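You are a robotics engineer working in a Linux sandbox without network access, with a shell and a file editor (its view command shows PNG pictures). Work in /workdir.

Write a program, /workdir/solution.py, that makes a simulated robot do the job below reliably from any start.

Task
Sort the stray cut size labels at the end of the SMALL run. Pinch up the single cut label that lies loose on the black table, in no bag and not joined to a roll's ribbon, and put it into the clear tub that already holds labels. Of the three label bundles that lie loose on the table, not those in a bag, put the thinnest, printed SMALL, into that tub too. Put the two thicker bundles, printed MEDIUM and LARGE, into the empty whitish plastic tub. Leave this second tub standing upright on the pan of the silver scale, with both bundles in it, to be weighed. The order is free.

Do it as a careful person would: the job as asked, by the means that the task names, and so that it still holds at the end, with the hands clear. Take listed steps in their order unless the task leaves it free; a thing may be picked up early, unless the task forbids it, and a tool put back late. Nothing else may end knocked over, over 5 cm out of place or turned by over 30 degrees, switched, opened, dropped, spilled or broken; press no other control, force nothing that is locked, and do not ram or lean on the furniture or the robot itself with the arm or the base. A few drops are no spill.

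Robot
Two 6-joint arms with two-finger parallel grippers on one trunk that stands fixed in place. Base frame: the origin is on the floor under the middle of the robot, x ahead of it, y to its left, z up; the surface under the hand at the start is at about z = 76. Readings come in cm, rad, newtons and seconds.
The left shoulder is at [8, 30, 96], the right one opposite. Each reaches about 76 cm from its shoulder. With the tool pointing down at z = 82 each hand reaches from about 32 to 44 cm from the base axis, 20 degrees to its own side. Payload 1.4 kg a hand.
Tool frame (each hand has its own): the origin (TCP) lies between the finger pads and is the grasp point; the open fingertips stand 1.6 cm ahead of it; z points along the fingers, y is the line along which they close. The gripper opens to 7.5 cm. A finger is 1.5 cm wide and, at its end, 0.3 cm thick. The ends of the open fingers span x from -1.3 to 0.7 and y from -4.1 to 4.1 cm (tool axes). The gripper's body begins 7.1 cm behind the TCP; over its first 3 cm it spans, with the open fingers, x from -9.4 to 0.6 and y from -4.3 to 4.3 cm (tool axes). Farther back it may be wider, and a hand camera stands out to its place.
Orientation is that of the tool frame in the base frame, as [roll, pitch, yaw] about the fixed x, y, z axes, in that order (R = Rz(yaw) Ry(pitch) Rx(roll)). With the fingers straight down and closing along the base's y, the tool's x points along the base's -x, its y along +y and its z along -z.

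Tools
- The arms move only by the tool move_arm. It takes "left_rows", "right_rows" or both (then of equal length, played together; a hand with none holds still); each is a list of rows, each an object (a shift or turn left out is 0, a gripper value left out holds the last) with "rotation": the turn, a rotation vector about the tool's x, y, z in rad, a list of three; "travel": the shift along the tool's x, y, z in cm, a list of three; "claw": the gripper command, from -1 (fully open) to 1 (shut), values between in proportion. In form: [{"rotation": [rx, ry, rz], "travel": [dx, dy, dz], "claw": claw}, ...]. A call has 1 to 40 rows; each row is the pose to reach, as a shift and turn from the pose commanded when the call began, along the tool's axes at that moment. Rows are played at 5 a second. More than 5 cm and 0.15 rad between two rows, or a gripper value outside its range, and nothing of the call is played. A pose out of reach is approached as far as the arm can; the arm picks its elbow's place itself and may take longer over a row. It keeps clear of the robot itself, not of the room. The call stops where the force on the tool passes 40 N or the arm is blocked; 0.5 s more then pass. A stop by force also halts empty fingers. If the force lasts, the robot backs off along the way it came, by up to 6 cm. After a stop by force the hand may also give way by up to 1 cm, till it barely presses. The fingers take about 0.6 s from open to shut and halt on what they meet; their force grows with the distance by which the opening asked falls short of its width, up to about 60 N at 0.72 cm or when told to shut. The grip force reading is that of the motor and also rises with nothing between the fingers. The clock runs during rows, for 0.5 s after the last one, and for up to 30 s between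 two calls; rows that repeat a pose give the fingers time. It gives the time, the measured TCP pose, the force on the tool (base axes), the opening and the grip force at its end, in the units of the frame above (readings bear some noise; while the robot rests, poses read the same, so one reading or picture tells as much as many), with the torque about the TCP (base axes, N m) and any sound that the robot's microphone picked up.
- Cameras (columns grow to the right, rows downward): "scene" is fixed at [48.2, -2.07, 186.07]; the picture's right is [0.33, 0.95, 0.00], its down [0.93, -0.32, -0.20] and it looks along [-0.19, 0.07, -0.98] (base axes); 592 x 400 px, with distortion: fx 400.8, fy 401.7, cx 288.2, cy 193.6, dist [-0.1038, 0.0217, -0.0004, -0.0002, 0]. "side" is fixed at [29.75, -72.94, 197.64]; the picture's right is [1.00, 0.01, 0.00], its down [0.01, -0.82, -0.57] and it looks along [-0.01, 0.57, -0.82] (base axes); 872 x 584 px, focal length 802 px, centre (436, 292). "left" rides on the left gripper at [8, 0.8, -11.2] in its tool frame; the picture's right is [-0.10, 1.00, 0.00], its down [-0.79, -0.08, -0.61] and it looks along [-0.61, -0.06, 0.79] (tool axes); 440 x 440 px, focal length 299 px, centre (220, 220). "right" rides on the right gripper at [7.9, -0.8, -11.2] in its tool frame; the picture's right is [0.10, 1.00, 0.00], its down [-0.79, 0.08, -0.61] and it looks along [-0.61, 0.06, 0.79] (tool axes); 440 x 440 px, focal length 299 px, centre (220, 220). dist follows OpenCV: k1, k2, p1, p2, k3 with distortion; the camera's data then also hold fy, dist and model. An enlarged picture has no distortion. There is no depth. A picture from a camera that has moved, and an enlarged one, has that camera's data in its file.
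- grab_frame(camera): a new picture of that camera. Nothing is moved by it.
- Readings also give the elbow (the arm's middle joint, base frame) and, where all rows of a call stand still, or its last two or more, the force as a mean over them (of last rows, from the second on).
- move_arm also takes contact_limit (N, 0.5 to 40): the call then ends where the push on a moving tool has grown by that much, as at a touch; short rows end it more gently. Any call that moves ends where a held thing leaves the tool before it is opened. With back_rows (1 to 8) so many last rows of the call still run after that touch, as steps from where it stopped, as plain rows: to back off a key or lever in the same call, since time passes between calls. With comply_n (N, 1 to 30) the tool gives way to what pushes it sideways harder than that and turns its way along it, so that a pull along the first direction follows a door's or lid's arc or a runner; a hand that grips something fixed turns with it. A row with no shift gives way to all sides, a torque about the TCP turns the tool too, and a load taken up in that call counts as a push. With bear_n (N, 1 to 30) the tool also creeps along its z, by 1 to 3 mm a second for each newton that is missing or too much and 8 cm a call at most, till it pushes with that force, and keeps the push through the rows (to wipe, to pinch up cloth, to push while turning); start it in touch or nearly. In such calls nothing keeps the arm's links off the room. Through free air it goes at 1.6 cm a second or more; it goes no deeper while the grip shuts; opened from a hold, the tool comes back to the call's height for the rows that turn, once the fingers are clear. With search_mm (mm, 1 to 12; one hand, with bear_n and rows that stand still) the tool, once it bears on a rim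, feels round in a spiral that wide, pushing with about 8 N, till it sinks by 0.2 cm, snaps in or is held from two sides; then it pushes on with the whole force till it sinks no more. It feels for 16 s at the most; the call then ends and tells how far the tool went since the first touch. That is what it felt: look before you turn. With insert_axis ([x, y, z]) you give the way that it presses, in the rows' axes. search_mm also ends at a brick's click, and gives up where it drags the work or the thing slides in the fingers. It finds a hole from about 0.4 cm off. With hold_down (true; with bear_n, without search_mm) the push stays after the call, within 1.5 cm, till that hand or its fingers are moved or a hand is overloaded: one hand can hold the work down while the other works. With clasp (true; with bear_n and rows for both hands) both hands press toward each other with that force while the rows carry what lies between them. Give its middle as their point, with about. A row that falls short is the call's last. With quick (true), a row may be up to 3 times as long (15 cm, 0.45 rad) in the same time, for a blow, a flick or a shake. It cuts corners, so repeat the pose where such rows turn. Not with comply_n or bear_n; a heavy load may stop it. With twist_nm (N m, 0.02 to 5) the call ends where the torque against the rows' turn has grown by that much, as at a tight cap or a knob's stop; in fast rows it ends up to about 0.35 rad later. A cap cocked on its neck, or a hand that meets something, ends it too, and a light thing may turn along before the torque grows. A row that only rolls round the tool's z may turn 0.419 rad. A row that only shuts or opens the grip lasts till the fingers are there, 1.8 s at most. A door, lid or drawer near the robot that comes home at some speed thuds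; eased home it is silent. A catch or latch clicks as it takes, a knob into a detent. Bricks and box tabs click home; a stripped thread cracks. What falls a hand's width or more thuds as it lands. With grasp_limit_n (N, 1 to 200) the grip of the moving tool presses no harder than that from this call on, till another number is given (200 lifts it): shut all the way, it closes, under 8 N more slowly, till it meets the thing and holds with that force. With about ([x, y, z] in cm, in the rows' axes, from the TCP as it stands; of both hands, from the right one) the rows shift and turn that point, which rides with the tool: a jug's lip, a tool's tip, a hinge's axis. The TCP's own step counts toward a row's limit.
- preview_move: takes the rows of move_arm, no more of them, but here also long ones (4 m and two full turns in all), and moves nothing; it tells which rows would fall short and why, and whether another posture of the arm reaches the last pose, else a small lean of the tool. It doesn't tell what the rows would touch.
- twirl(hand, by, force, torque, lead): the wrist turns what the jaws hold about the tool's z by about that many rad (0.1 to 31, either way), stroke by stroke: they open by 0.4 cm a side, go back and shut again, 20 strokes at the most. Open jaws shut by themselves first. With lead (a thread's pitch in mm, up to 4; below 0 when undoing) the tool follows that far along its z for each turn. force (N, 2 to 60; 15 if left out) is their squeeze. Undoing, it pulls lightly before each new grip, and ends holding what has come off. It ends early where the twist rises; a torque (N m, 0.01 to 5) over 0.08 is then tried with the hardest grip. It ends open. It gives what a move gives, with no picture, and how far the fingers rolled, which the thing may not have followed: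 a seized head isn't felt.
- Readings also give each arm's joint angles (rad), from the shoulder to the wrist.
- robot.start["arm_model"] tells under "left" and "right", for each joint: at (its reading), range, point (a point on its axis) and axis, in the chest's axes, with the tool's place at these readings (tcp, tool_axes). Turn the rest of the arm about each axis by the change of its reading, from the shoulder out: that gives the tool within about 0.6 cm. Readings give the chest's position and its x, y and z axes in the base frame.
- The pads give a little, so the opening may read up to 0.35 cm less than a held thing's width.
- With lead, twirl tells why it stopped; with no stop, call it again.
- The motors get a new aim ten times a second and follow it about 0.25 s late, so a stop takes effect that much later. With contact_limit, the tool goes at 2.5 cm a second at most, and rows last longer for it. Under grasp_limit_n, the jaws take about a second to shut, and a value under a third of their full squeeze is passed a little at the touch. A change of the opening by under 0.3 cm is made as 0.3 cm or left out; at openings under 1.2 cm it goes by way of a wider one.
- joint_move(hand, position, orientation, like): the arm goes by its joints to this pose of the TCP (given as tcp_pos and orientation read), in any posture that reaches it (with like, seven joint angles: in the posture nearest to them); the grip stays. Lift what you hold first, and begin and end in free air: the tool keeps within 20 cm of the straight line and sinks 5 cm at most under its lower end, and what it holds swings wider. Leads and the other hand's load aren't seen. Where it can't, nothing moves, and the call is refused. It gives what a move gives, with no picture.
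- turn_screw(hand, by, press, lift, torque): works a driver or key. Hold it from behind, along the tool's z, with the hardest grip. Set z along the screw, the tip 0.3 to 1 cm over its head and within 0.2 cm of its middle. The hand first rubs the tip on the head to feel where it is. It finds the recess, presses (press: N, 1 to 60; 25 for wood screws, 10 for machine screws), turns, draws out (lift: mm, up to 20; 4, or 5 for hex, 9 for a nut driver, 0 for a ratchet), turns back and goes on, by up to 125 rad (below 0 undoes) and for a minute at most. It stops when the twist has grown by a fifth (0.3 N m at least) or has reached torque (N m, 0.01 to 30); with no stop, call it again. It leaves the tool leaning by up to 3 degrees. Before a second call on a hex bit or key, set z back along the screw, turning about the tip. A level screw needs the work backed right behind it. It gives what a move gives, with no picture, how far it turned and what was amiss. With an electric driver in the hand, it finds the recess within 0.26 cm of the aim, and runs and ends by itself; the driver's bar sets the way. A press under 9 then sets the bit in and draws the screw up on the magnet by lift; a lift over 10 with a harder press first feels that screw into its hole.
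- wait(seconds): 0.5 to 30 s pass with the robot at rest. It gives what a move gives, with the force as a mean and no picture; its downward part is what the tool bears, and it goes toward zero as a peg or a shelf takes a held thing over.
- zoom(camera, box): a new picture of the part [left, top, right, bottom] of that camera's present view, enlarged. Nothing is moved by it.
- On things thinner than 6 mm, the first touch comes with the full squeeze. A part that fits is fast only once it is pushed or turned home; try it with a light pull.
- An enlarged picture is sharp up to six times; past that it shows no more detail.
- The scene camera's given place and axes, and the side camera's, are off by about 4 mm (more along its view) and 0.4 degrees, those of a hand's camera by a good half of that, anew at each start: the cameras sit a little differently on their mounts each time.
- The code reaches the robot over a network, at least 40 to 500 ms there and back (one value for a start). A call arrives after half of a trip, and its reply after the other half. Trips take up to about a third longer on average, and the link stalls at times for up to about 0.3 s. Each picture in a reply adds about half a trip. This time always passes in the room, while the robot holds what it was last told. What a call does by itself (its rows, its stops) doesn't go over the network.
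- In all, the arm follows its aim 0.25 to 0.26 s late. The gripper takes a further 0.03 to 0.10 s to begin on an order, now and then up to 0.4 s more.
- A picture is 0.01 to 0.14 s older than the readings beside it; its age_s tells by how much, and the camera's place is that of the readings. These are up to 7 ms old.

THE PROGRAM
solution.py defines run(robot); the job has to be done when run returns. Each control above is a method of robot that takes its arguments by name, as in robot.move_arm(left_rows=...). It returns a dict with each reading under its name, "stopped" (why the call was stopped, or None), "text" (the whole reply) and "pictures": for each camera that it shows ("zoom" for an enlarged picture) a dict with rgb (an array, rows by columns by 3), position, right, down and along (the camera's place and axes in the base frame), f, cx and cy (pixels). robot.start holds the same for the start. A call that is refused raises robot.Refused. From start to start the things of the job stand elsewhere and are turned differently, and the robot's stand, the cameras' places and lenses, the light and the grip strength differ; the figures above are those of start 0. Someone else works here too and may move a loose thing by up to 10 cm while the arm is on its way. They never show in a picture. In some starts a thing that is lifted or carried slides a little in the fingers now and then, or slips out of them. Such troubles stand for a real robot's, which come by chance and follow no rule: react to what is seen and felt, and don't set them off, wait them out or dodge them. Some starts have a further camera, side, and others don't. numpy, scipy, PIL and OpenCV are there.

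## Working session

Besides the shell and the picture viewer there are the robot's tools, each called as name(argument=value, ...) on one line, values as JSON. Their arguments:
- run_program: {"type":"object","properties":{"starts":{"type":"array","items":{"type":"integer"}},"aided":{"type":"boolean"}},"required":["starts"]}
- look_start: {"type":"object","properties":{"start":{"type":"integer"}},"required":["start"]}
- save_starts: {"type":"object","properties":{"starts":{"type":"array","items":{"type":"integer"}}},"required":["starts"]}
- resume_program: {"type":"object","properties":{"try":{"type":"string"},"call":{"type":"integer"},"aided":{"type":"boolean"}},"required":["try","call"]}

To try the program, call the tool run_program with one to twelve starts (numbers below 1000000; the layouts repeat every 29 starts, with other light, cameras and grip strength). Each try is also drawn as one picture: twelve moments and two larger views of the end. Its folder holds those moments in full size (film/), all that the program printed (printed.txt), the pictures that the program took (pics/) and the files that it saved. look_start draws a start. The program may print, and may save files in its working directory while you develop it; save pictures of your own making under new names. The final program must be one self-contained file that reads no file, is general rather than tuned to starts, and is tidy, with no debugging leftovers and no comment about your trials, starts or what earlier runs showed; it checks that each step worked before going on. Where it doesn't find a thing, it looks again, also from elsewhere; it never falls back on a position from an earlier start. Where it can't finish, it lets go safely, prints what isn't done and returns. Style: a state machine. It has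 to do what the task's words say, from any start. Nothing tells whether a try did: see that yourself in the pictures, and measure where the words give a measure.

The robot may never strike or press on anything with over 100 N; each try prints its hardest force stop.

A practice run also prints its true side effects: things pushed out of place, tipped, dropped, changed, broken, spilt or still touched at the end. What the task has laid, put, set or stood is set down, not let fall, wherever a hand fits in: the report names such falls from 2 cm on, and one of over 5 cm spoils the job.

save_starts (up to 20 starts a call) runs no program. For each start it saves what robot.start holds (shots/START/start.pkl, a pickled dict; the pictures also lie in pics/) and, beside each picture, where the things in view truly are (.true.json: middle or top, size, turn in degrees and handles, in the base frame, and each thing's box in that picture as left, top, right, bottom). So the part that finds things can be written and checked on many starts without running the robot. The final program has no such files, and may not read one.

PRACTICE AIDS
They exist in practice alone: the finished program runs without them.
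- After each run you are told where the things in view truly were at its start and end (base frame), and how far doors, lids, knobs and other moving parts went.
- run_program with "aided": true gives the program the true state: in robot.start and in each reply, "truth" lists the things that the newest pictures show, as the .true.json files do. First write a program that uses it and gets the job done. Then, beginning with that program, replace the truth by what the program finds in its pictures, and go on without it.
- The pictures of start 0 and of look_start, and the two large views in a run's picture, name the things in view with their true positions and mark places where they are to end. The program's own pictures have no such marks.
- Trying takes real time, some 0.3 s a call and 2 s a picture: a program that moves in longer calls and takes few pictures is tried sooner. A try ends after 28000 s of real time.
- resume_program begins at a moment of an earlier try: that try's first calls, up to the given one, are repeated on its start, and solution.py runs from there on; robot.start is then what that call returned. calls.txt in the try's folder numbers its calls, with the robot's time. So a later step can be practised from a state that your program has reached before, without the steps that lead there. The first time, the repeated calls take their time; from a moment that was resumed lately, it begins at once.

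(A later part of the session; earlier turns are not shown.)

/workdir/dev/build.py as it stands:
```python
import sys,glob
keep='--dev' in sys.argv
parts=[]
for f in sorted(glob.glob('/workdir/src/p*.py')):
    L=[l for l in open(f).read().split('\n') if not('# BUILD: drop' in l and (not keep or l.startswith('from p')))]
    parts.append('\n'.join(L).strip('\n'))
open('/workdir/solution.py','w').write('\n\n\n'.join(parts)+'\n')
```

run_program(starts=[6,7,8,9], aided=true)

```text
start 6: the program ran to its end; ended at 37 s after 31 calls; force stops 0; side effects: label held is still touched; picture: runs/015_start6/film.png
truly, at the start (base frame, cm): single cut label middle [32.5, -30.0, 76.0], its own corners [[31.4, -26.9, 76.0], [29.2, -29.6, 76.0], [33.6, -33.1, 76.1], [35.8, -30.3, 76.0]], 100% lying open; label tub middle [52.3, -29.2, 81.9], turned -90.0 degrees; bundle of 100 SMALL labels middle [31.7, 2.2, 76.8], turned -73.0 degrees; bundle of 150 MEDIUM labels middle [31.8, 11.3, 77.2], turned 5.0 degrees; spare tub middle [47.0, 12.0, 81.9], turned -90.0 degrees; bundle of 200 LARGE labels middle [35.1, 18.2, 77.6], turned -111.0 degrees; kitchen scale pan top [64.0, 16.8, 77.8], turned 0.0 degrees; fourth label of the ribbon middle [43.1, -35.7, 80.9], its own corners [[41.0, -33.7, 80.1], [40.5, -37.2, 80.1], [45.3, -37.8, 80.3], [45.8, -34.3, 80.3]], 99% lying open; label roll middle [43.1, -35.7, 78.7], turned -97.0 degrees; third label of the ribbon middle [45.2, -36.0, 77.8], its own corners [[45.8, -34.3, 80.3], [45.4, -37.8, 80.3], [43.2, -37.5, 76.0], [43.7, -34.1, 76.0]], 54% lying open; second label of the ribbon middle [40.6, -35.4, 76.0], its own corners [[43.6, -34.1, 76.0], [43.2, -37.5, 76.0], [37.6, -36.8, 76.0], [38.1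, -33.4, 76.0]], 100% lying open; end label of the ribbon middle [35.0, -34.7, 76.0], its own corners [[38.0, -33.4, 76.0], [37.6, -36.8, 76.0], [32.0, -36.1, 76.0], [32.4, -32.7, 76.0]], 100% lying open; brand label middle [43.3, -21.4, 77.1], its own corners [[40.2, -20.6, 76.3], [41.4, -23.9, 76.1], [46.4, -22.2, 77.9], [45.2, -18.9, 78.2]], 100% lying open; brand label middle [41.6, -20.7, 76.7], its own corners [[44.5, -22.0, 77.1], [43.9, -18.7, 77.8], [38.6, -19.3, 76.1], [39.1, -22.8, 76.0]], 100% lying open; brand label middle [41.8, -20.4, 76.8], its own corners [[43.6, -23.2, 76.9], [45.0, -20.1, 77.8], [40.1, -17.5, 76.7], [38.6, -20.6, 76.1]], 100% lying open; size label middle [49.7, -30.1, 76.5], its own corners [[50.2, -26.9, 76.6], [47.0, -28.2, 76.5], [49.2, -33.4, 76.5], [52.4, -32.0, 76.5]], 100% lying open
truly, at the end (base frame, cm): single cut label middle [31.9, -29.8, 83.1], its own corners [[33.2, -28.1, 83.3], [30.7, -30.1, 81.8], [30.6, -31.5, 83.3], [33.1, -29.6, 81.9]], 45% lying open; label tub middle [52.3, -29.2, 81.9], turned -90.0 degrees; bundle of 100 SMALL labels middle [31.7, 2.2, 76.8], turned -73.0 degrees; bundle of 150 MEDIUM labels middle [31.8, 11.3, 77.2], turned 5.0 degrees; spare tub middle [47.0, 12.0, 81.9], turned -90.0 degrees; bundle of 200 LARGE labels middle [35.1, 18.2, 77.6], turned -111.0 degrees; kitchen scale pan top [64.0, 16.8, 77.8], turned 0.0 degrees; end label of the ribbon middle [35.0, -34.7, 76.0], its own corners [[38.0, -33.4, 76.0], [37.6, -36.8, 76.0], [32.0, -36.1, 76.0], [32.4, -32.7, 76.0]], 100% lying open; fourth label of the ribbon middle [43.1, -35.7, 80.9], its own corners [[41.0, -33.7, 80.1], [40.5, -37.2, 80.1], [45.3, -37.8, 80.3], [45.8, -34.3, 80.3]], 99% lying open; ribbon end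 of the tied rolls middle [32.5, -16.1, 83.7], its own corners [[37.2, -12.5, 82.7], [27.2, -14.4, 80.8], [26.7, -13.9, 84.2], [37.2, -12.5, 86.2]], 53% lying open; second label of the ribbon middle [40.6, -35.4, 76.0], its own corners [[43.6, -34.1, 76.0], [43.2, -37.5, 76.0], [37.6, -36.8, 76.0], [38.1, -33.4, 76.0]], 100% lying open; label roll middle [43.1, -35.7, 78.7], turned -97.0 degrees; brand label middle [41.6, -20.7, 76.7], its own corners [[44.5, -22.0, 77.1], [43.9, -18.7, 77.8], [38.6, -19.3, 76.1], [39.1, -22.8, 76.0]], 100% lying open; brand label middle [41.8, -20.4, 76.8], its own corners [[43.6, -23.2, 76.9], [45.0, -20.1, 77.8], [40.1, -17.5, 76.7], [38.6, -20.6, 76.1]], 100% lying open; brand label middle [43.3, -21.4, 77.1], its own corners [[40.2, -20.6, 76.3], [41.4, -23.9, 76.1], [46.4, -22.2, 77.9], [45.2, -18.9, 78.2]], 100% lying open; third label of the ribbon middle [45.2, -36.0, 77.8], its own corners [[45.8, -34.3, 80.3], [45.4, -37.8, 80.3], [43.2, -37.5, 76.0], [43.7, -34.1, 76.0]], 54% lying open

start 7: the program ran to its end; ended at 55 s after 46 calls; force stops 0; side effects: none; picture: runs/015_start7/film.png
truly, at the start (base frame, cm): single cut label middle [27.5, -25.0, 76.0], its own corners [[26.4, -21.9, 76.0], [24.2, -24.6, 76.0], [28.6, -28.1, 76.1], [30.8, -25.3, 76.0]], 100% lying open; label tub middle [47.3, -24.2, 81.9], turned -90.0 degrees; bundle of 100 SMALL labels middle [28.7, 9.0, 76.8], turned 122.0 degrees; bundle of 150 MEDIUM labels middle [28.6, 16.2, 77.2], turned -118.0 degrees; spare tub middle [42.0, 17.0, 81.9], turned -90.0 degrees; bundle of 200 LARGE labels middle [27.7, 27.0, 77.6], turned 172.0 degrees; kitchen scale pan top [59.0, 21.8, 77.8], turned 0.0 degrees; fourth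 label of the ribbon middle [38.1, -30.7, 80.9], its own corners [[36.0, -28.7, 80.1], [35.5, -32.2, 80.1], [40.3, -32.8, 80.3], [40.8, -29.3, 80.3]], 99% lying open; label roll middle [38.1, -30.7, 78.7], turned -97.0 degrees; end label of the ribbon middle [30.0, -29.7, 76.0], its own corners [[33.0, -28.4, 76.0], [32.6, -31.8, 76.0], [27.0, -31.1, 76.0], [27.4, -27.7, 76.0]], 100% lying open; second label of the ribbon middle [35.6, -30.4, 76.0], its own corners [[38.6, -29.1, 76.0], [38.2, -32.5, 76.0], [32.6, -31.8, 76.0], [33.1, -28.4, 76.0]], 100% lying open; third label of the ribbon middle [40.2, -31.0, 77.8], its own corners [[40.8, -29.3, 80.3], [40.4, -32.8, 80.3], [38.2, -32.5, 76.0], [38.7, -29.1, 76.0]], 54% lying open; care label middle [33.1, -39.8, 76.7], its own corners [[30.1, -38.4, 76.6], [30.4, -41.8, 76.6], [36.0, -41.2, 76.4], [35.6, -37.7, 76.3]], 100% lying open; care label middle [36.2, -38.0, 76.2], its own corners [[39.5, -38.6, 76.0], [38.3, -35.4, 76.1], [33.0, -37.2, 76.1], [34.2, -40.5, 76.2]], 100% lying open; size label middle [33.0, -39.9, 76.3], its own corners [[29.8, -39.2, 76.7], [30.9, -42.5, 76.5], [36.3, -40.6, 76.3], [35.1, -37.3, 76.2]], 100% lying open; brand label middle [34.3, -39.7, 76.1], its own corners [[33.5, -42.9, 76.1], [36.8, -41.9, 76.0], [35.2, -36.5, 76.1], [31.9, -37.5, 76.1]], 100% lying open
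truly, at the end (base frame, cm): single cut label middle [27.5, -25.3, 76.3], its own corners [[27.0, -23.3, 77.6], [25.1, -25.6, 76.0], [28.2, -27.7, 76.2], [30.1, -24.8, 76.0]], 86% lying open; label tub middle [47.3, -24.2, 81.9], turned -90.0 degrees; bundle of 100 SMALL labels middle [28.7, 9.0, 76.8], turned 122.0 degrees; bundle of 150 MEDIUM labels middle [28.6, 16.2, 77.2], turned -118.0 degrees; spare tub middle [42.0, 17.0, 81.9], turned -90.0 degrees; bundle of 200 LARGE labels middle [27.7, 27.0, 77.6], turned 172.0 degrees; kitchen scale pan top [59.0, 21.8, 77.8], turned 0.0 degrees; end label of the ribbon middle [30.0, -29.7, 76.0], its own corners [[33.0, -28.4, 76.0], [32.6, -31.8, 76.0], [27.0, -31.1, 76.0], [27.4, -27.7, 76.0]], 100% lying open; fourth label of the ribbon middle [38.1, -30.7, 80.9], its own corners [[36.0, -28.7, 80.1], [35.5, -32.2, 80.1], [40.3, -32.8, 80.3], [40.8, -29.3, 80.3]], 99% lying open; second label of the ribbon middle [35.6, -30.4, 76.0], its own corners [[38.6, -29.1, 76.0], [38.2, -32.5, 76.0], [32.6, -31.8, 76.0], [33.1, -28.4, 76.0]], 100% lying open; label roll middle [38.1, -30.7, 78.7], turned -97.0 degrees; ribbon end of the tied rolls middle [27.5, -11.1, 83.7], its own corners [[32.2, -7.5, 82.7], [22.2, -9.4, 80.8], [21.7, -8.9, 84.2], [32.2, -7.5, 86.2]], 53% lying open; third label of the ribbon middle [40.2, -31.0, 77.8], its own corners [[40.8, -29.3, 80.3], [40.4, -32.8, 80.3], [38.2, -32.5, 76.0], [38.7, -29.1, 76.0]], 54% lying open; brand label middle [36.6, -15.7, 76.7], its own corners [[39.5, -17.0, 77.1], [38.9, -13.7, 77.8], [33.6, -14.3, 76.1], [34.1, -17.8, 76.0]], 100% lying open; brand label middle [36.8, -15.4, 76.8], its own corners [[38.6, -18.2, 76.9], [40.0, -15.1, 77.8], [35.1, -12.5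, 76.7], [33.6, -15.6, 76.1]], 100% lying open; brand label middle [38.3, -16.4, 77.1], its own corners [[35.2, -15.6, 76.3], [36.4, -18.9, 76.1], [41.4, -17.2, 77.9], [40.2, -13.9, 78.2]], 100% lying open

start 8: the program ran to its end; ended at 49 s after 29 calls; force stops 0; side effects: label held is still touched; picture: runs/015_start8/film.png
truly, at the start (base frame, cm): single cut label middle [32.5, -25.0, 76.0], its own corners [[31.4, -21.9, 76.0], [29.2, -24.6, 76.0], [33.6, -28.1, 76.1], [35.8, -25.3, 76.0]], 100% lying open; label tub middle [52.3, -24.2, 81.9], turned -90.0 degrees; bundle of 100 SMALL labels middle [34.1, 9.6, 76.8], turned -71.0 degrees; bundle of 150 MEDIUM labels middle [33.2, 21.3, 77.2], turned -23.0 degrees; spare tub middle [45.8, 17.9, 81.9], turned 87.0 degrees; bundle of 200 LARGE labels middle [34.5, 34.0, 77.6], turned -45.0 degrees; kitchen scale pan top [64.0, 21.8, 77.8], turned 0.0 degrees; fourth label of the ribbon middle [43.1, -30.7, 80.9], its own corners [[41.0, -28.7, 80.1], [40.5, -32.2, 80.1], [45.3, -32.8, 80.3], [45.8, -29.3, 80.3]], 99% lying open; label roll middle [43.1, -30.7, 78.7], turned -97.0 degrees; third label of the ribbon middle [45.2, -31.0, 77.8], its own corners [[45.8, -29.3, 80.3], [45.4, -32.8, 80.3], [43.2, -32.5, 76.0], [43.7, -29.1, 76.0]], 54% lying open; second label of the ribbon middle [40.6, -30.4, 76.0], its own corners [[43.6, -29.1, 76.0], [43.2, -32.5, 76.0], [37.6, -31.8, 76.0], [38.1, -28.4, 76.0]], 100% lying open; end label of the ribbon middle [35.0, -29.7, 76.0], its own corners [[38.0, -28.4, 76.0], [37.6, -31.8, 76.0], [32.0, -31.1, 76.0], [32.4, -27.7, 76.0]], 100% lying open; care label middle [41.2, -38.0, 76.2], its own corners [[44.5, -38.6, 76.0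], [43.3, -35.4, 76.1], [38.0, -37.2, 76.1], [39.2, -40.5, 76.2]], 100% lying open; brand label middle [45.1, -36.6, 76.1], its own corners [[48.3, -37.3, 76.1], [47.2, -34.0, 76.1], [41.8, -35.8, 76.2], [43.0, -39.1, 76.2]], 100% lying open; care label middle [38.1, -39.8, 76.7], its own corners [[35.1, -38.4, 76.6], [35.4, -41.8, 76.6], [41.0, -41.2, 76.4], [40.6, -37.7, 76.3]], 100% lying open; brand label middle [44.2, -38.8, 76.7], its own corners [[43.4, -35.5, 76.3], [41.0, -38.0, 76.4], [44.9, -42.0, 76.8], [47.4, -39.5, 77.0]], 100% lying open
truly, at the end (base frame, cm): single cut label middle [31.9, -25.3, 80.2], its own corners [[32.9, -23.7, 80.3], [30.4, -25.5, 78.9], [31.4, -27.4, 80.3], [33.9, -25.1, 79.8]], 61% lying open; label tub middle [52.3, -24.2, 81.9], turned -90.0 degrees; bundle of 100 SMALL labels middle [34.1, 9.6, 76.8], turned -71.0 degrees; bundle of 150 MEDIUM labels middle [33.2, 21.3, 77.2], turned -23.0 degrees; spare tub middle [45.8, 17.9, 81.9], turned 87.0 degrees; bundle of 200 LARGE labels middle [34.5, 34.0, 77.6], turned -45.0 degrees; kitchen scale pan top [64.0, 21.8, 77.8], turned 0.0 degrees; end label of the ribbon middle [35.0, -29.7, 76.0], its own corners [[38.0, -28.4, 76.0], [37.6, -31.8, 76.0], [32.0, -31.1, 76.0], [32.5, -27.7, 76.0]], 100% lying open; second label of the ribbon middle [40.6, -30.4, 76.0], its own corners [[43.6, -29.1, 76.0], [43.2, -32.5, 76.0], [37.6, -31.8, 76.0], [38.1, -28.4, 76.0]], 100% lying open; fourth label of the ribbon middle [43.1, -30.7, 80.9], its own corners [[41.0, -28.7, 80.1], [40.5, -32.2, 80.1], [45.3, -32.8, 80.3], [45.8, -29.3, 80.3]], 99% lying open; label roll middle [43.1, -30.7, 78.7], turned -97.0 degrees; ribbon end of the tied rolls middle [32.5, -11.1, 83.7],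 its own corners [[37.2, -7.5, 82.7], [27.2, -9.4, 80.8], [26.7, -8.9, 84.2], [37.2, -7.5, 86.2]], 53% lying open; brand label middle [41.6, -15.7, 76.7], its own corners [[44.6, -17.0, 77.2], [43.9, -13.6, 77.8], [38.6, -14.3, 76.1], [39.1, -17.8, 76.0]], 100% lying open; brand label middle [41.8, -15.4, 76.8], its own corners [[43.6, -18.2, 76.9], [45.0, -15.1, 77.8], [40.1, -12.5, 76.7], [38.7, -15.7, 76.1]], 100% lying open; third label of the ribbon middle [45.2, -31.0, 77.8], its own corners [[45.8, -29.3, 80.3], [45.4, -32.8, 80.3], [43.2, -32.5, 76.0], [43.7, -29.1, 76.0]], 54% lying open; brand label middle [43.3, -16.4, 77.1], its own corners [[40.2, -15.6, 76.3], [41.4, -18.9, 76.1], [46.4, -17.1, 77.9], [45.2, -13.9, 78.2]], 100% lying open

start 9: the program ran to its end; ended at 51 s after 28 calls; force stops 0; side effects: none; picture: runs/015_start9/film.png
truly, at the start (base frame, cm): single cut label middle [27.5, -25.0, 76.0], its own corners [[26.4, -21.9, 76.0], [24.2, -24.6, 76.0], [28.6, -28.1, 76.1], [30.8, -25.3, 76.0]], 100% lying open; label tub middle [47.3, -24.2, 81.9], turned -90.0 degrees; bundle of 100 SMALL labels middle [29.5, 7.0, 76.8], turned 8.0 degrees; bundle of 150 MEDIUM labels middle [29.7, 18.0, 77.2], turned -171.0 degrees; spare tub middle [41.0, 15.6, 81.9], turned -85.0 degrees; bundle of 200 LARGE labels middle [28.2, 31.2, 77.6], turned 176.0 degrees; kitchen scale pan top [59.0, 21.8, 77.8], turned 0.0 degrees; fourth label of the ribbon middle [38.1, -30.7, 80.9], its own corners [[36.0, -28.7, 80.1], [35.5, -32.2, 80.1], [40.3, -32.8, 80.3], [40.8, -29.3, 80.3]], 99% lying open; label roll middle [38.1, -30.7, 78.7], turned -97.0 degrees; end label of the ribbon middle [30.0, -29.7, 76.0], its own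 corners [[33.0, -28.4, 76.0], [32.6, -31.8, 76.0], [27.0, -31.1, 76.0], [27.4, -27.7, 76.0]], 100% lying open; second label of the ribbon middle [35.6, -30.4, 76.0], its own corners [[38.6, -29.1, 76.0], [38.2, -32.5, 76.0], [32.6, -31.8, 76.0], [33.1, -28.4, 76.0]], 100% lying open; third label of the ribbon middle [40.2, -31.0, 77.8], its own corners [[40.8, -29.3, 80.3], [40.4, -32.8, 80.3], [38.2, -32.5, 76.0], [38.7, -29.1, 76.0]], 54% lying open; care label middle [33.1, -39.8, 76.7], its own corners [[30.1, -38.4, 76.6], [30.4, -41.8, 76.6], [36.0, -41.2, 76.4], [35.6, -37.7, 76.3]], 100% lying open; care label middle [36.2, -38.0, 76.2], its own corners [[39.5, -38.6, 76.0], [38.3, -35.4, 76.1], [33.0, -37.2, 76.1], [34.2, -40.5, 76.2]], 100% lying open; size label middle [33.0, -39.9, 76.3], its own corners [[29.8, -39.2, 76.7], [30.9, -42.5, 76.5], [36.3, -40.6, 76.3], [35.1, -37.3, 76.2]], 100% lying open; brand label middle [34.3, -39.7, 76.1], its own corners [[33.5, -42.9, 76.1], [36.8, -41.9, 76.0], [35.2, -36.5, 76.1], [31.9, -37.5, 76.1]], 100% lying open
truly, at the end (base frame, cm): single cut label middle [27.5, -25.3, 76.3], its own corners [[27.0, -22.6, 76.2], [24.8, -25.3, 76.0], [28.1, -27.8, 76.0], [30.1, -25.3, 76.9]], 91% lying open; label tub middle [47.3, -24.2, 81.9], turned -90.0 degrees; bundle of 100 SMALL labels middle [29.5, 7.0, 76.8], turned 8.0 degrees; bundle of 150 MEDIUM labels middle [29.7, 18.0, 77.2], turned -171.0 degrees; spare tub middle [41.0, 15.6, 81.9], turned -85.0 degrees; bundle of 200 LARGE labels middle [28.2, 31.2, 77.6], turned 176.0 degrees; kitchen scale pan top [59.0, 21.8, 77.8], turned 0.0 degrees; end label of the ribbon middle [30.0, -29.7, 76.0], its own corners [[33.0, -28.4, 76.0], [32.6, -31.8,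 76.0], [27.0, -31.1, 76.0], [27.4, -27.7, 76.1]], 100% lying open; fourth label of the ribbon middle [38.1, -30.7, 80.9], its own corners [[36.0, -28.7, 80.1], [35.5, -32.2, 80.1], [40.3, -32.8, 80.3], [40.8, -29.3, 80.3]], 99% lying open; second label of the ribbon middle [35.6, -30.4, 76.0], its own corners [[38.6, -29.1, 76.0], [38.2, -32.5, 76.0], [32.6, -31.8, 76.0], [33.1, -28.4, 76.0]], 100% lying open; label roll middle [38.1, -30.7, 78.7], turned -97.0 degrees; ribbon end of the tied rolls middle [27.5, -11.1, 83.7], its own corners [[32.2, -7.5, 82.7], [22.2, -9.4, 80.8], [21.7, -8.9, 84.2], [32.2, -7.5, 86.2]], 53% lying open; third label of the ribbon middle [40.2, -31.0, 77.8], its own corners [[40.8, -29.3, 80.3], [40.4, -32.8, 80.3], [38.2, -32.5, 76.0], [38.7, -29.1, 76.0]], 54% lying open; brand label middle [36.6, -15.7, 76.7], its own corners [[39.5, -17.0, 77.1], [38.9, -13.7, 77.8], [33.6, -14.3, 76.1], [34.1, -17.8, 76.0]], 100% lying open; brand label middle [36.8, -15.4, 76.8], its own corners [[38.6, -18.2, 76.9], [40.0, -15.1, 77.8], [35.1, -12.5, 76.7], [33.6, -15.6, 76.1]], 100% lying open; brand label middle [38.3, -16.4, 77.1], its own corners [[35.2, -15.6, 76.3], [36.4, -18.9, 76.1], [41.4, -17.2, 77.9], [40.2, -13.9, 78.2]], 100% lying open
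```

```bash
cd /workdir; for d in runs/015_*; do echo $d; grep "^X\|stop\|SETB" $d/log.txt | cut -c1-130; done
```

```text
runs/015_start6
X bear [ 0.54  0.05 -0.13] [-2.2, 1.2, 25.4] 4.22
   stop right [ 32.1 -29.7  76.1] [0.9, 0.5, 0.6] 1.29 stopped in row 9 (right hand): the held thing left the tool; the commanded 
X part 1.29 [0.9, 0.5, 0.6] [32.1, -30.0, 76.2] top 77.1 open 1.0
X shut 0.15 [1.7, -0.2, 0.8] [0.1  0.21 0.04]
X lifted 0.15 [ 32.2 -29.7  83.5] [31.9, -29.8, 83.1] top 84.5 open 0.45
runs/015_start7
X bear [ 0.    0.01 -0.65] [-2.2, 0.7, 26.0] 4.19
   stop right [ 26.8 -25.2  75.6] [0.8, -0.9, 1.5] 1.27 stopped in row 9 (right hand): the held thing left the tool; the commanded
X part 1.27 [0.8, -0.9, 1.5] [27.5, -25.3, 76.2] top 77.1 open 0.86
X shut 0.0 [-1.4, -0.1, 1.8] [-0.02  0.03 -0.5 ]
X lifted 0.0 [ 26.9 -25.2  83.1] [27.5, -25.3, 76.3] top 77.6 open 0.86
runs/015_start8
X bear [ 0.04 -0.11 -0.03] [-3.2, 0.4, 25.7] 4.19
X part 1.49 [-1.4, 2.0, 26.2] [32.6, -25.1, 76.2] top 77.0 open 0.81
X shut 0.7 [-1.5, 1.5, 25.6] [ 0.   -0.18 -0.01]
X lifted 0.11 [ 31.8 -25.4  80.5] [31.9, -25.3, 80.2] top 81.4 open 0.61
runs/015_start9
X bear [ 0.13  0.02 -0.43] [-4.5, 1.7, 25.9] 4.15
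   stop right [ 27.2 -26.1  75.8] [0.4, 1.4, 2.0] 1.12 stopped in row 9 (right hand): the held thing left the tool; the commanded 
X part 1.12 [0.4, 1.4, 2.0] [27.4, -25.2, 76.3] top 77.1 open 1.0
X shut 0.07 [0.0, 1.2, 0.9] [ 0.56 -0.17 -0.35]
X lifted 0.07 [ 27.1 -26.   83.3] [27.5, -25.3, 76.3] top 77.1 open 0.91
```

```bash
cd /workdir && wc -l src/* && cat src/p1* && cat dev/build.py
```

```text
      0 src/__pycache__
     98 src/p1_geometry.py
    374 src/p2_vision.py
    242 src/p3_arm.py
    134 src/p4_plan.py
    127 src/p5_scene.py
    301 src/p6_job.py
   1276 totalwc: src/__pycache__: Is a directory
```

```bash
cd /workdir && cat src/p2*
```

```text
from p1_geometry import *  # BUILD: drop

THICKNESS = {"SMALL": 1.6, "MEDIUM": 2.4, "LARGE": 3.2}
SCALE_LENGTH, SCALE_WIDTH, SCALE_HEIGHT, PAN_OFFSET = 21.9, 16.8, 1.8, 1.9
ROLL_RADIUS, ROLL_CORE, ROLL_HEIGHT = 5.6, 1.7, 10.5


def line_edge(start, end, bright, level=1.0, step=0.25):
    """Samples of a straight edge: u, v, level (0 foot, 1 top) and the way to its bright side."""
    start, end = np.array(start, float), np.array(end, float)
    share = np.linspace(0.08, 0.92, max(2, int(np.linalg.norm(end - start) / step)))[:, None]
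    return np.hstack([start + (end - start) * share, np.tile([level, *bright], (len(share), 1))])


def ring_edge(radius, outward):
    angle = np.linspace(0, 2 * np.pi, int(radius * 16), endpoint=False)
    spoke = np.column_stack([np.cos(angle), np.sin(angle)])
    return np.column_stack([radius * spoke, np.ones(len(angle)), outward * spoke])


class Thing:
    """An upright thing. Its pose is x, y, yaw, height and the level that it stands on."""

    def __init__(self, xy, yaw, height, level=TABLE):
        self.pose = np.array([xy[0], xy[1], yaw, height, level], float)
        self.slack = np.array([5.0, 5.0, 0.5, 0.001, 0.001])
        self.match = self.support = 0.0
        self.roughness = 0.08

    xy = property(lambda self: self.pose[:2].copy())
    yaw = property(lambda self: self.pose[2])
    height = property(lambda self: self.pose[3])
    level = property(lambda self: self.pose[4])
    top = property(lambda self: np.append(self.xy, self.level + self.height))

    def place(self, local):
        """Base-frame points of (u, v, share of the height)."""
        local = np.asarray(local, float)
        cos, sin = np.cos(self.yaw), np.sin(self.yaw)
        u, v, share = local[..., 0], local[..., 1], local[..., 2]
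        return np.stack([self.pose[0] + u * cos - v * sin, self.pose[1] + u * sin + v * cos,
                         self.level + share * self.height], axis=-1)

    def distance(self, other):
        return np.linalg.norm(self.xy - other.xy)

    def resize(self, eye, height, level):
        """Gives it another height and level, keeping its top on the same line of sight."""
        sight = self.top - eye
        self.pose[:2] += sight[:2] * (level + height - self.top[2]) / sight[2]
        self.pose[3:] = height, level

    def box_clearance(self, points, length, width):
        local = np.abs((points - self.top) @ turn(self.yaw * UP))
        return np.max([local[:, 0] - length / 2, local[:, 1] - width / 2, points[:, 2] - self.top[2]], axis=0)


class Tub(Thing):
    def __init__(self, xy, level=TABLE):
        super().__init__(xy, 0.0, TUB_HEIGHT, level)
        self.slack[2] = 0.001

    def edges(self, eye=None):
        """Both sides of the rim's lip: the lower edge where a side faces the eye, else the upper one."""
        edges = np.vstack([ring_edge(TUB_RIM, -1), ring_edge(TUB_BORE, 1)])
        if eye is not None:
            edges[((eye[:2] - self.xy - edges[:, :2]) * edges[:, 3:]).sum(axis=1) > 0, 2] += TUB_LIP / self.height
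        return edges

    def search(self, view):
        return search_outline(view, [self], self.xy, 24)[0]

    def beyond_wall(self, points):
        """How far each point is outside the middle of the wall, and how far above the rim."""
        wall = np.interp(points[:, 2], (self.level, self.top[2]), (TUB_FOOT, TUB_BORE + 0.2))
        return np.linalg.norm(points[:, :2] - self.xy, axis=1) - wall, points[:, 2] - self.top[2]

    def clearance(self, points):
        across, above = self.beyond_wall(points)
        return np.maximum(across - 0.2, above)

    def wall_clearance(self, points):
        across, above = self.beyond_wall(points)
        return np.hypot(across, np.maximum(above, 0)) - 0.2


class Roll(Thing):
    def __init__(self, xy):
        super().__init__(xy, 0.0, ROLL_HEIGHT)

    def edges(self, eye=None):
        return np.vstack([ring_edge(ROLL_RADIUS, -1)] + 3 * [ring_edge(ROLL_CORE, 1)])

    def clearance(self, points):
        across = np.linalg.norm(points[:, :2] - self.xy, axis=1) - ROLL_RADIUS
        return np.maximum(across, points[:, 2] - self.top[2]) - 0.3


class Scale(Thing):
    """Its yaw points from the display toward the pan."""

    def __init__(self, xy, yaw=0.0):
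        super().__init__(xy, yaw, SCALE_HEIGHT)

    @property
    def pan(self):
        return self.place([PAN_OFFSET, 0, 1])

    def clearance(self, points):
        return self.box_clearance(points, SCALE_LENGTH, SCALE_WIDTH)

    def edges(self, eye=None):
        a, b = SCALE_LENGTH / 2, SCALE_WIDTH / 2
        return np.vstack([edge for s in (-1, 1) for edge in (
            line_edge((s * a, 1 - b), (s * a, b - 1), (-s, 0), step=0.5),
            line_edge((1 - a, s * b), (a - 1, s * b), (0, -s), step=0.5))])


class Stack(Thing):
    """A label or a bundle of them. Its yaw points to the end with the dark bar."""

    def __init__(self, xy, yaw, height, level=TABLE, length=LABEL_LENGTH, width=LABEL_WIDTH, printed=True):
        super().__init__(xy, yaw, height, level)
        self.length, self.width, self.printed = length, width, printed
        self.roughness = 0.15 if height > 0.5 else 0.03

    def corners(self):
        a, b = self.length / 2, self.width / 2
        return np.array([(a, -b), (a, b), (-a, b), (-a, -b)])

    def clearance(self, points):
        return self.box_clearance(points, self.length, self.width)

    def edges(self, eye):
        """The outline as seen from the eye, and the dark bar."""
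        eye = (turn(-self.yaw * UP) @ (eye - self.top))[:2]
        corners, edges = self.corners(), []
        for k, normal in enumerate(np.array([(1, 0), (0, 1), (-1, 0), (0, -1)])):
            faces_eye = (eye - corners[k]) @ normal > 0
            edges.append(line_edge(corners[k], corners[(k + 1) % 4], -normal, 0.0 if faces_eye else 1.0))
        if self.printed:
            edges.append(line_edge((BAR_TO, -BAR_HALF), (BAR_TO, BAR_HALF), (1, 0)))
            edges += [line_edge((BAR_FROM, s * BAR_HALF), (BAR_TO, s * BAR_HALF), (0, s)) for s in (-1, 1)]
        return np.vstack(edges)

    def search(self, view):
        return search_stacks(view, self, self.xy, 15, yaws=self.yaw + np.radians(np.arange(-12, 13, 4)))[0]

    def sketch(self, eye, step):
        """How it looks in a top view at the height of its top: picture and mask."""
        fine = step / 3
        half = 3 * int(np.ceil((4.2 + self.height * 0.5) / step)) + 1
        canvas = np.zeros((2 * half + 1, 2 * half + 1), np.float32)

        def paint(corners, tone, shift=(0, 0)):
            flat = corners @ turn(self.yaw * UP)[:2, :2].T
            points = np.vstack([flat, flat + shift]) / fine + half
            cv2.fillConvexPoly(canvas, cv2.convexHull(np.round(points).astype(np.int32)), tone)

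        sight = eye - self.top
        paint(self.corners(), 0.6, sight[:2] * self.height / (sight[2] + self.height))
        paint(self.corners(), 1.0)
        if self.printed:
            paint(np.array([(u, v) for u in (BAR_FROM, BAR_TO) for v in (-BAR_HALF, BAR_HALF)]), 0.25)
        size = len(canvas) // 3
        picture = cv2.resize(canvas, (size, size), interpolation=cv2.INTER_AREA)
        return picture, ndimage.distance_transform_edt(picture < 0.1) * step < 0.65


class TopView:
    """A view resampled onto a level plane: columns run along x, rows along y."""

    def __init__(self, view, centre, size, z, step):
        xs, ys = (c + np.arange(-int(s / 2 / step), int(s / 2 / step) + 1) * step
                  for c, s in zip(centre, np.broadcast_to(size, 2)))
        self.xy = np.stack(np.meshgrid(xs, ys), axis=-1)
        self.step = step
        pixels = view.project(np.dstack([self.xy, np.full(self.xy.shape[:2], z)]))
        coarser = step / view.pixel_size(np.array([centre[0], centre[1], z]))
        rgb = cv2.GaussianBlur(view.rgb, (0, 0), 0.4 * coarser) if coarser > 1.2 else view.rgb
        self.rgb = view.sample(rgb, pixels)
        self.grey = self.rgb.mean(axis=2)
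        self.seen = cv2.erode(view.sees(pixels).astype(np.uint8), np.ones((5, 5), np.uint8)).astype(np.float32)

    @staticmethod
    def correlate(image, kernel):
        return cv2.filter2D(image, -1, kernel.astype(np.float32), borderType=cv2.BORDER_CONSTANT)

    def edge_match(self, things):
        """For each thing, the share of its edges that the picture bears out at each place."""
        rgb = cv2.GaussianBlur(self.rgb, (0, 0), 0.7)
        slope = np.gradient(rgb, axis=1) + 1j * np.gradient(rgb, axis=0)
        field = (slope ** 2).sum(axis=2) / ((np.abs(slope) ** 2).sum(axis=2) + 25) * self.seen
        for thing in things:
            edges = thing.edges()
            cells = (thing.place(edges[:, :3])[:, :2] - thing.xy) / self.step
            half = int(np.abs(cells).max()) + 4
            column, row = np.round(cells + half).astype(int).T
            doubled = 2 * (np.arctan2(edges[:, 4], edges[:, 3]) + thing.yaw)
            kernels = np.zeros((3, 2 * half + 1, 2 * half + 1), np.float32)
            for kernel, weight in zip(kernels, (np.cos(doubled), np.sin(doubled), 1.0)):
                np.add.at(kernel, (row, column), weight / len(edges))
            cos, sin, count = (cv2.GaussianBlur(kernel, (0, 0), 0.7) for kernel in kernels)
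            hits = self.correlate(field.real.astype(np.float32), cos) + self.correlate(field.imag.astype(np.float32), sin)
            yield hits / np.maximum(self.correlate(self.seen, count), 0.7)

    def sketch_match(self, stacks, eye):
        """For each stack, the normalised correlation of its sketch with the picture at each place."""
        grey = self.grey * self.seen
        for stack in stacks:
            picture, mask = stack.sketch(eye, self.step)
            picture = (picture - picture[mask].mean()) * mask
            count = np.maximum(self.correlate(self.seen, mask), 1)
            mean = self.correlate(grey, mask) / count
            spread = np.maximum(self.correlate(grey * grey, mask) - count * mean ** 2, 150 * count)
            product = self.correlate(grey, picture) - mean * self.correlate(self.seen, picture)
            yield product / np.sqrt(spread * (picture ** 2).sum())

    def best(self, things, matches, count, apart):
        """Copies of the things at the best-matching places, best first."""
        matches = np.array(list(matches))
        which, score = matches.argmax(axis=0), matches.max(axis=0)
        found = []
        for _ in range(count):
            cell = np.unravel_index(score.argmax(), score.shape)
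            thing = copy.deepcopy(things[which[cell]])
            thing.pose[:2], thing.match = self.xy[cell], float(score[cell])
            found.append(thing)
            score[np.linalg.norm(self.xy - thing.xy, axis=2) < apart] = -1
        return found


def find_edges(view, thing, edges, reach):
    """Looks across each edge for a rise in brightness: (in view, found, pixel, normal)."""
    local, bright = edges[:, :3], np.column_stack([edges[:, 3:], np.zeros(len(edges))])
    pixels = view.project(thing.place(local))
    along = view.project(thing.place(local + 0.05 * np.cross(UP, bright))) - pixels
    along /= np.linalg.norm(along, axis=1, keepdims=True) + 1e-9
    normal = along[:, ::-1] * [-1, 1]
    normal *= np.sign(((view.project(thing.place(local + 0.05 * bright)) - pixels) * normal).sum(1))[:, None]
    offsets = np.arange(-reach - 1.5, reach + 1.6, 0.5)
    probes = pixels[:, None] + offsets[:, None] * normal[:, None]
    profile = sum(view.sample(view.grey, probes + k * along[:, None]) for k in (-1.5, 0, 1.5)) / 3
    rise, offsets = 2 * ndimage.gaussian_filter1d(profile, 1.5, axis=1, order=1)[:, 3:-3], offsets[3:-3]
    peak = np.clip((rise * np.exp(-0.5 * (offsets / reach) ** 2)).argmax(axis=1), 1, len(offsets) - 2)
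    before, at, after = (rise[np.arange(len(peak)), peak + k] for k in (-1, 0, 1))
    shift = offsets[peak] + 0.5 * np.clip(0.5 * (before - after) / np.minimum(before - 2 * at + after, -1e-6), -1, 1)
    visible = view.sees(probes).all(axis=1)
    return visible, visible & (at > 2.5), pixels + normal * shift[:, None], normal


def fit(view, thing, reach, error=None, covariance=None):
    """Moves the thing till its edges lie on those of the picture, searching `reach` cm around them.

    Given the hand's pose error and its covariance, these are refined too and returned.
    thing.support becomes the share of its edges that fit.
    """
    start = thing.pose.copy() if error is None else np.concatenate([thing.pose, error])
    prior = np.diag(thing.slack ** -2.0)
    if error is not None:
        prior = block_diag(prior, np.linalg.inv(covariance))
    values, pixel = start.copy(), view.pixel_size(thing.top)
    tolerance = max(1.0, 0.08 / pixel)

    def apply(state):
        thing.pose = state[:5].copy()
        if error is not None:
            view.correct(state[5:])

    for span in np.geomspace(max(reach / pixel, 2.5 * tolerance), 2.5 * tolerance, 7):
        apply(values)
        noise = max(0.6, thing.roughness / pixel, 0.2 * span)
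        edges = thing.edges(view.position)
        _, found, pixels, normal = find_edges(view, thing, edges, span)

        def misfit(state):
            apply(state)
            return ((view.project(thing.place(edges[found, :3])) - pixels[found]) * normal[found]).sum(axis=1)

        residual = misfit(values)
        jacobian = np.column_stack([(misfit(values + step) - residual) / 1e-4 for step in 1e-4 * np.eye(len(values))])
        change = np.zeros(len(values))
        for _ in range(4):
            weight = 1 / noise ** 2 / (1 + ((residual + jacobian @ change) / (0.3 * span)) ** 2)
            information = jacobian.T @ (jacobian * weight[:, None]) + prior
            change = -np.linalg.solve(information, jacobian.T @ (weight * residual) + prior @ (values - start))
        values = values + change
    apply(values)
    edges = thing.edges(view.position)
    visible, found, pixels, _ = find_edges(view, thing, edges, 2.5 * tolerance)
    close = np.linalg.norm(view.project(thing.place(edges[:, :3])) - pixels, axis=1) < 1.5 * tolerance
    thing.support = (found & close).sum() / max(visible.sum(), 0.6 * len(edges))
    return values[5:], np.linalg.inv(information)[5:, 5:]


def patch(view, thing, us, vs, share=1.0):
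    """The picture's colours on a grid of the thing's own coordinates: rows along u, columns along v."""
    v, u = np.meshgrid(vs, us)
    return view.sample(view.rgb, view.project(thing.place(np.dstack([u, v, np.full(u.shape, share)]))))


def read_word(view, stack):
    """How well each size word matches the print on the stack's dark bar."""
    step = 0.035
    bar = patch(view, stack, np.arange(1.17, 0.22, -step), np.arange(1.3, -1.3, -step)).mean(axis=2)
    scores = {}
    for word, height in (("SMALL", 0.40), ("MEDIUM", 0.34), ("LARGE", 0.40)):
        canvas = np.zeros((80, 400), np.uint8)
        cv2.putText(canvas, word, (10, 60), cv2.FONT_HERSHEY_SIMPLEX, 2, 255, 7)
        x, y, w, h = cv2.boundingRect(canvas)
        scores[word] = 0.0
        for width in (1.68, 1.76, 1.84):
            letters = cv2.resize(canvas[y:y + h, x:x + w].astype(np.float32),
                                 (round(width / step), round(height / step)), interpolation=cv2.INTER_AREA)
            letters = cv2.GaussianBlur(np.pad(letters, 1), (0, 0), 0.9)
            scores[word] = max(scores[word], float(cv2.matchTemplate(bar, letters, cv2.TM_CCOEFF_NORMED).max()))
    return scores


def band_redness(view, stack):
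    """How much redder than the rest the reddest stripe across the stack's middle is."""
    stripes = np.median(patch(view, stack, np.arange(-0.9, 0.9, 0.04), np.linspace(-0.4, 0.4, 21) * stack.width), axis=1)
    white = np.percentile(stripes, 70, axis=0) + 1
    return float((stripes[:, 0] / white[0] - (stripes[:, 1:] / white[1:]).mean(axis=1)).max())


def dark_surround(view, stack):
    """The share of the stack's outline that has bare black table beside it."""
    edges = stack.edges(view.position)
    edges = edges[(np.abs(edges[:, 0]) > stack.length / 2 - 0.01) | (np.abs(edges[:, 1]) > stack.width / 2 - 0.01)]
    beside = view.project(stack.place(np.column_stack([edges[:, :2] - 0.7 * edges[:, 3:], edges[:, 2]])))
    white = np.median(patch(view, stack, np.linspace(-2.4, 0, 9), np.linspace(-0.4, 0.4, 9) * stack.width))
    return float((view.sample(view.grey, beside) < 0.4 * white).mean())


def clutter(view, tub):
    """How much fine pattern shows on the tub's floor."""
    grid = np.arange(-3.5, 3.5, 0.1)
    floor = patch(view, tub, grid, grid, 0.04).mean(axis=2)
    return float(np.median(np.abs(cv2.GaussianBlur(floor, (0, 0), 1) - cv2.GaussianBlur(floor, (0, 0), 4))))


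def face_display(view, scale):
    """Turns the scale so that the end with the display and the button lies behind. Returns their contrast."""
    display = np.vstack([line_edge((-8.55 + 1.2 * s, -3), (-8.55 + 1.2 * s, 3), (s, 0)) for s in (-1, 1)]
                        + [line_edge((-9.75, 3 * s), (-7.35, 3 * s), (0, s)) for s in (-1, 1)])
    button = ring_edge(1.0, 1) + [-8.5, -5.5, 0, 0, 0]
    contrast = []
    for end in (np.array([1, 1, 1]), np.array([-1, -1, 1])):
        contrast.append(0.0)
        for edges in (display, button):
            across = np.column_stack([0.35 * edges[:, 3:], np.zeros(len(edges))])
            inside, outside = (view.sample(view.grey, view.project(scale.place(end * (edges[:, :3] + s * across))))
                               for s in (-1, 1))
            contrast[-1] += abs(np.median(inside - outside))
    if contrast[1] > contrast[0]:
        scale.pose[2] += np.pi
    return max(contrast)


def search_stacks(view, model, centre, size, count=1, step=0.12, yaws=None):
    """The places and turns where a stack like the model shows best."""
    models = []
    for yaw in np.radians(np.arange(0, 360 if model.printed else 180, 10)) if yaws is None else yaws:
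        models.append(copy.deepcopy(model))
        models[-1].pose[:3] = centre[0], centre[1], yaw
    top = TopView(view, centre, size, model.top[2], step)
    return top.best(models, top.sketch_match(models, view.position), count, 3.0)


def search_outline(view, models, centre, size, count=1, step=0.2):
    """The places where the edges of one of the models show best."""
    top = TopView(view, centre, size, models[0].top[2], step)
    return top.best(models, top.edge_match(models), count, 8.0)
```

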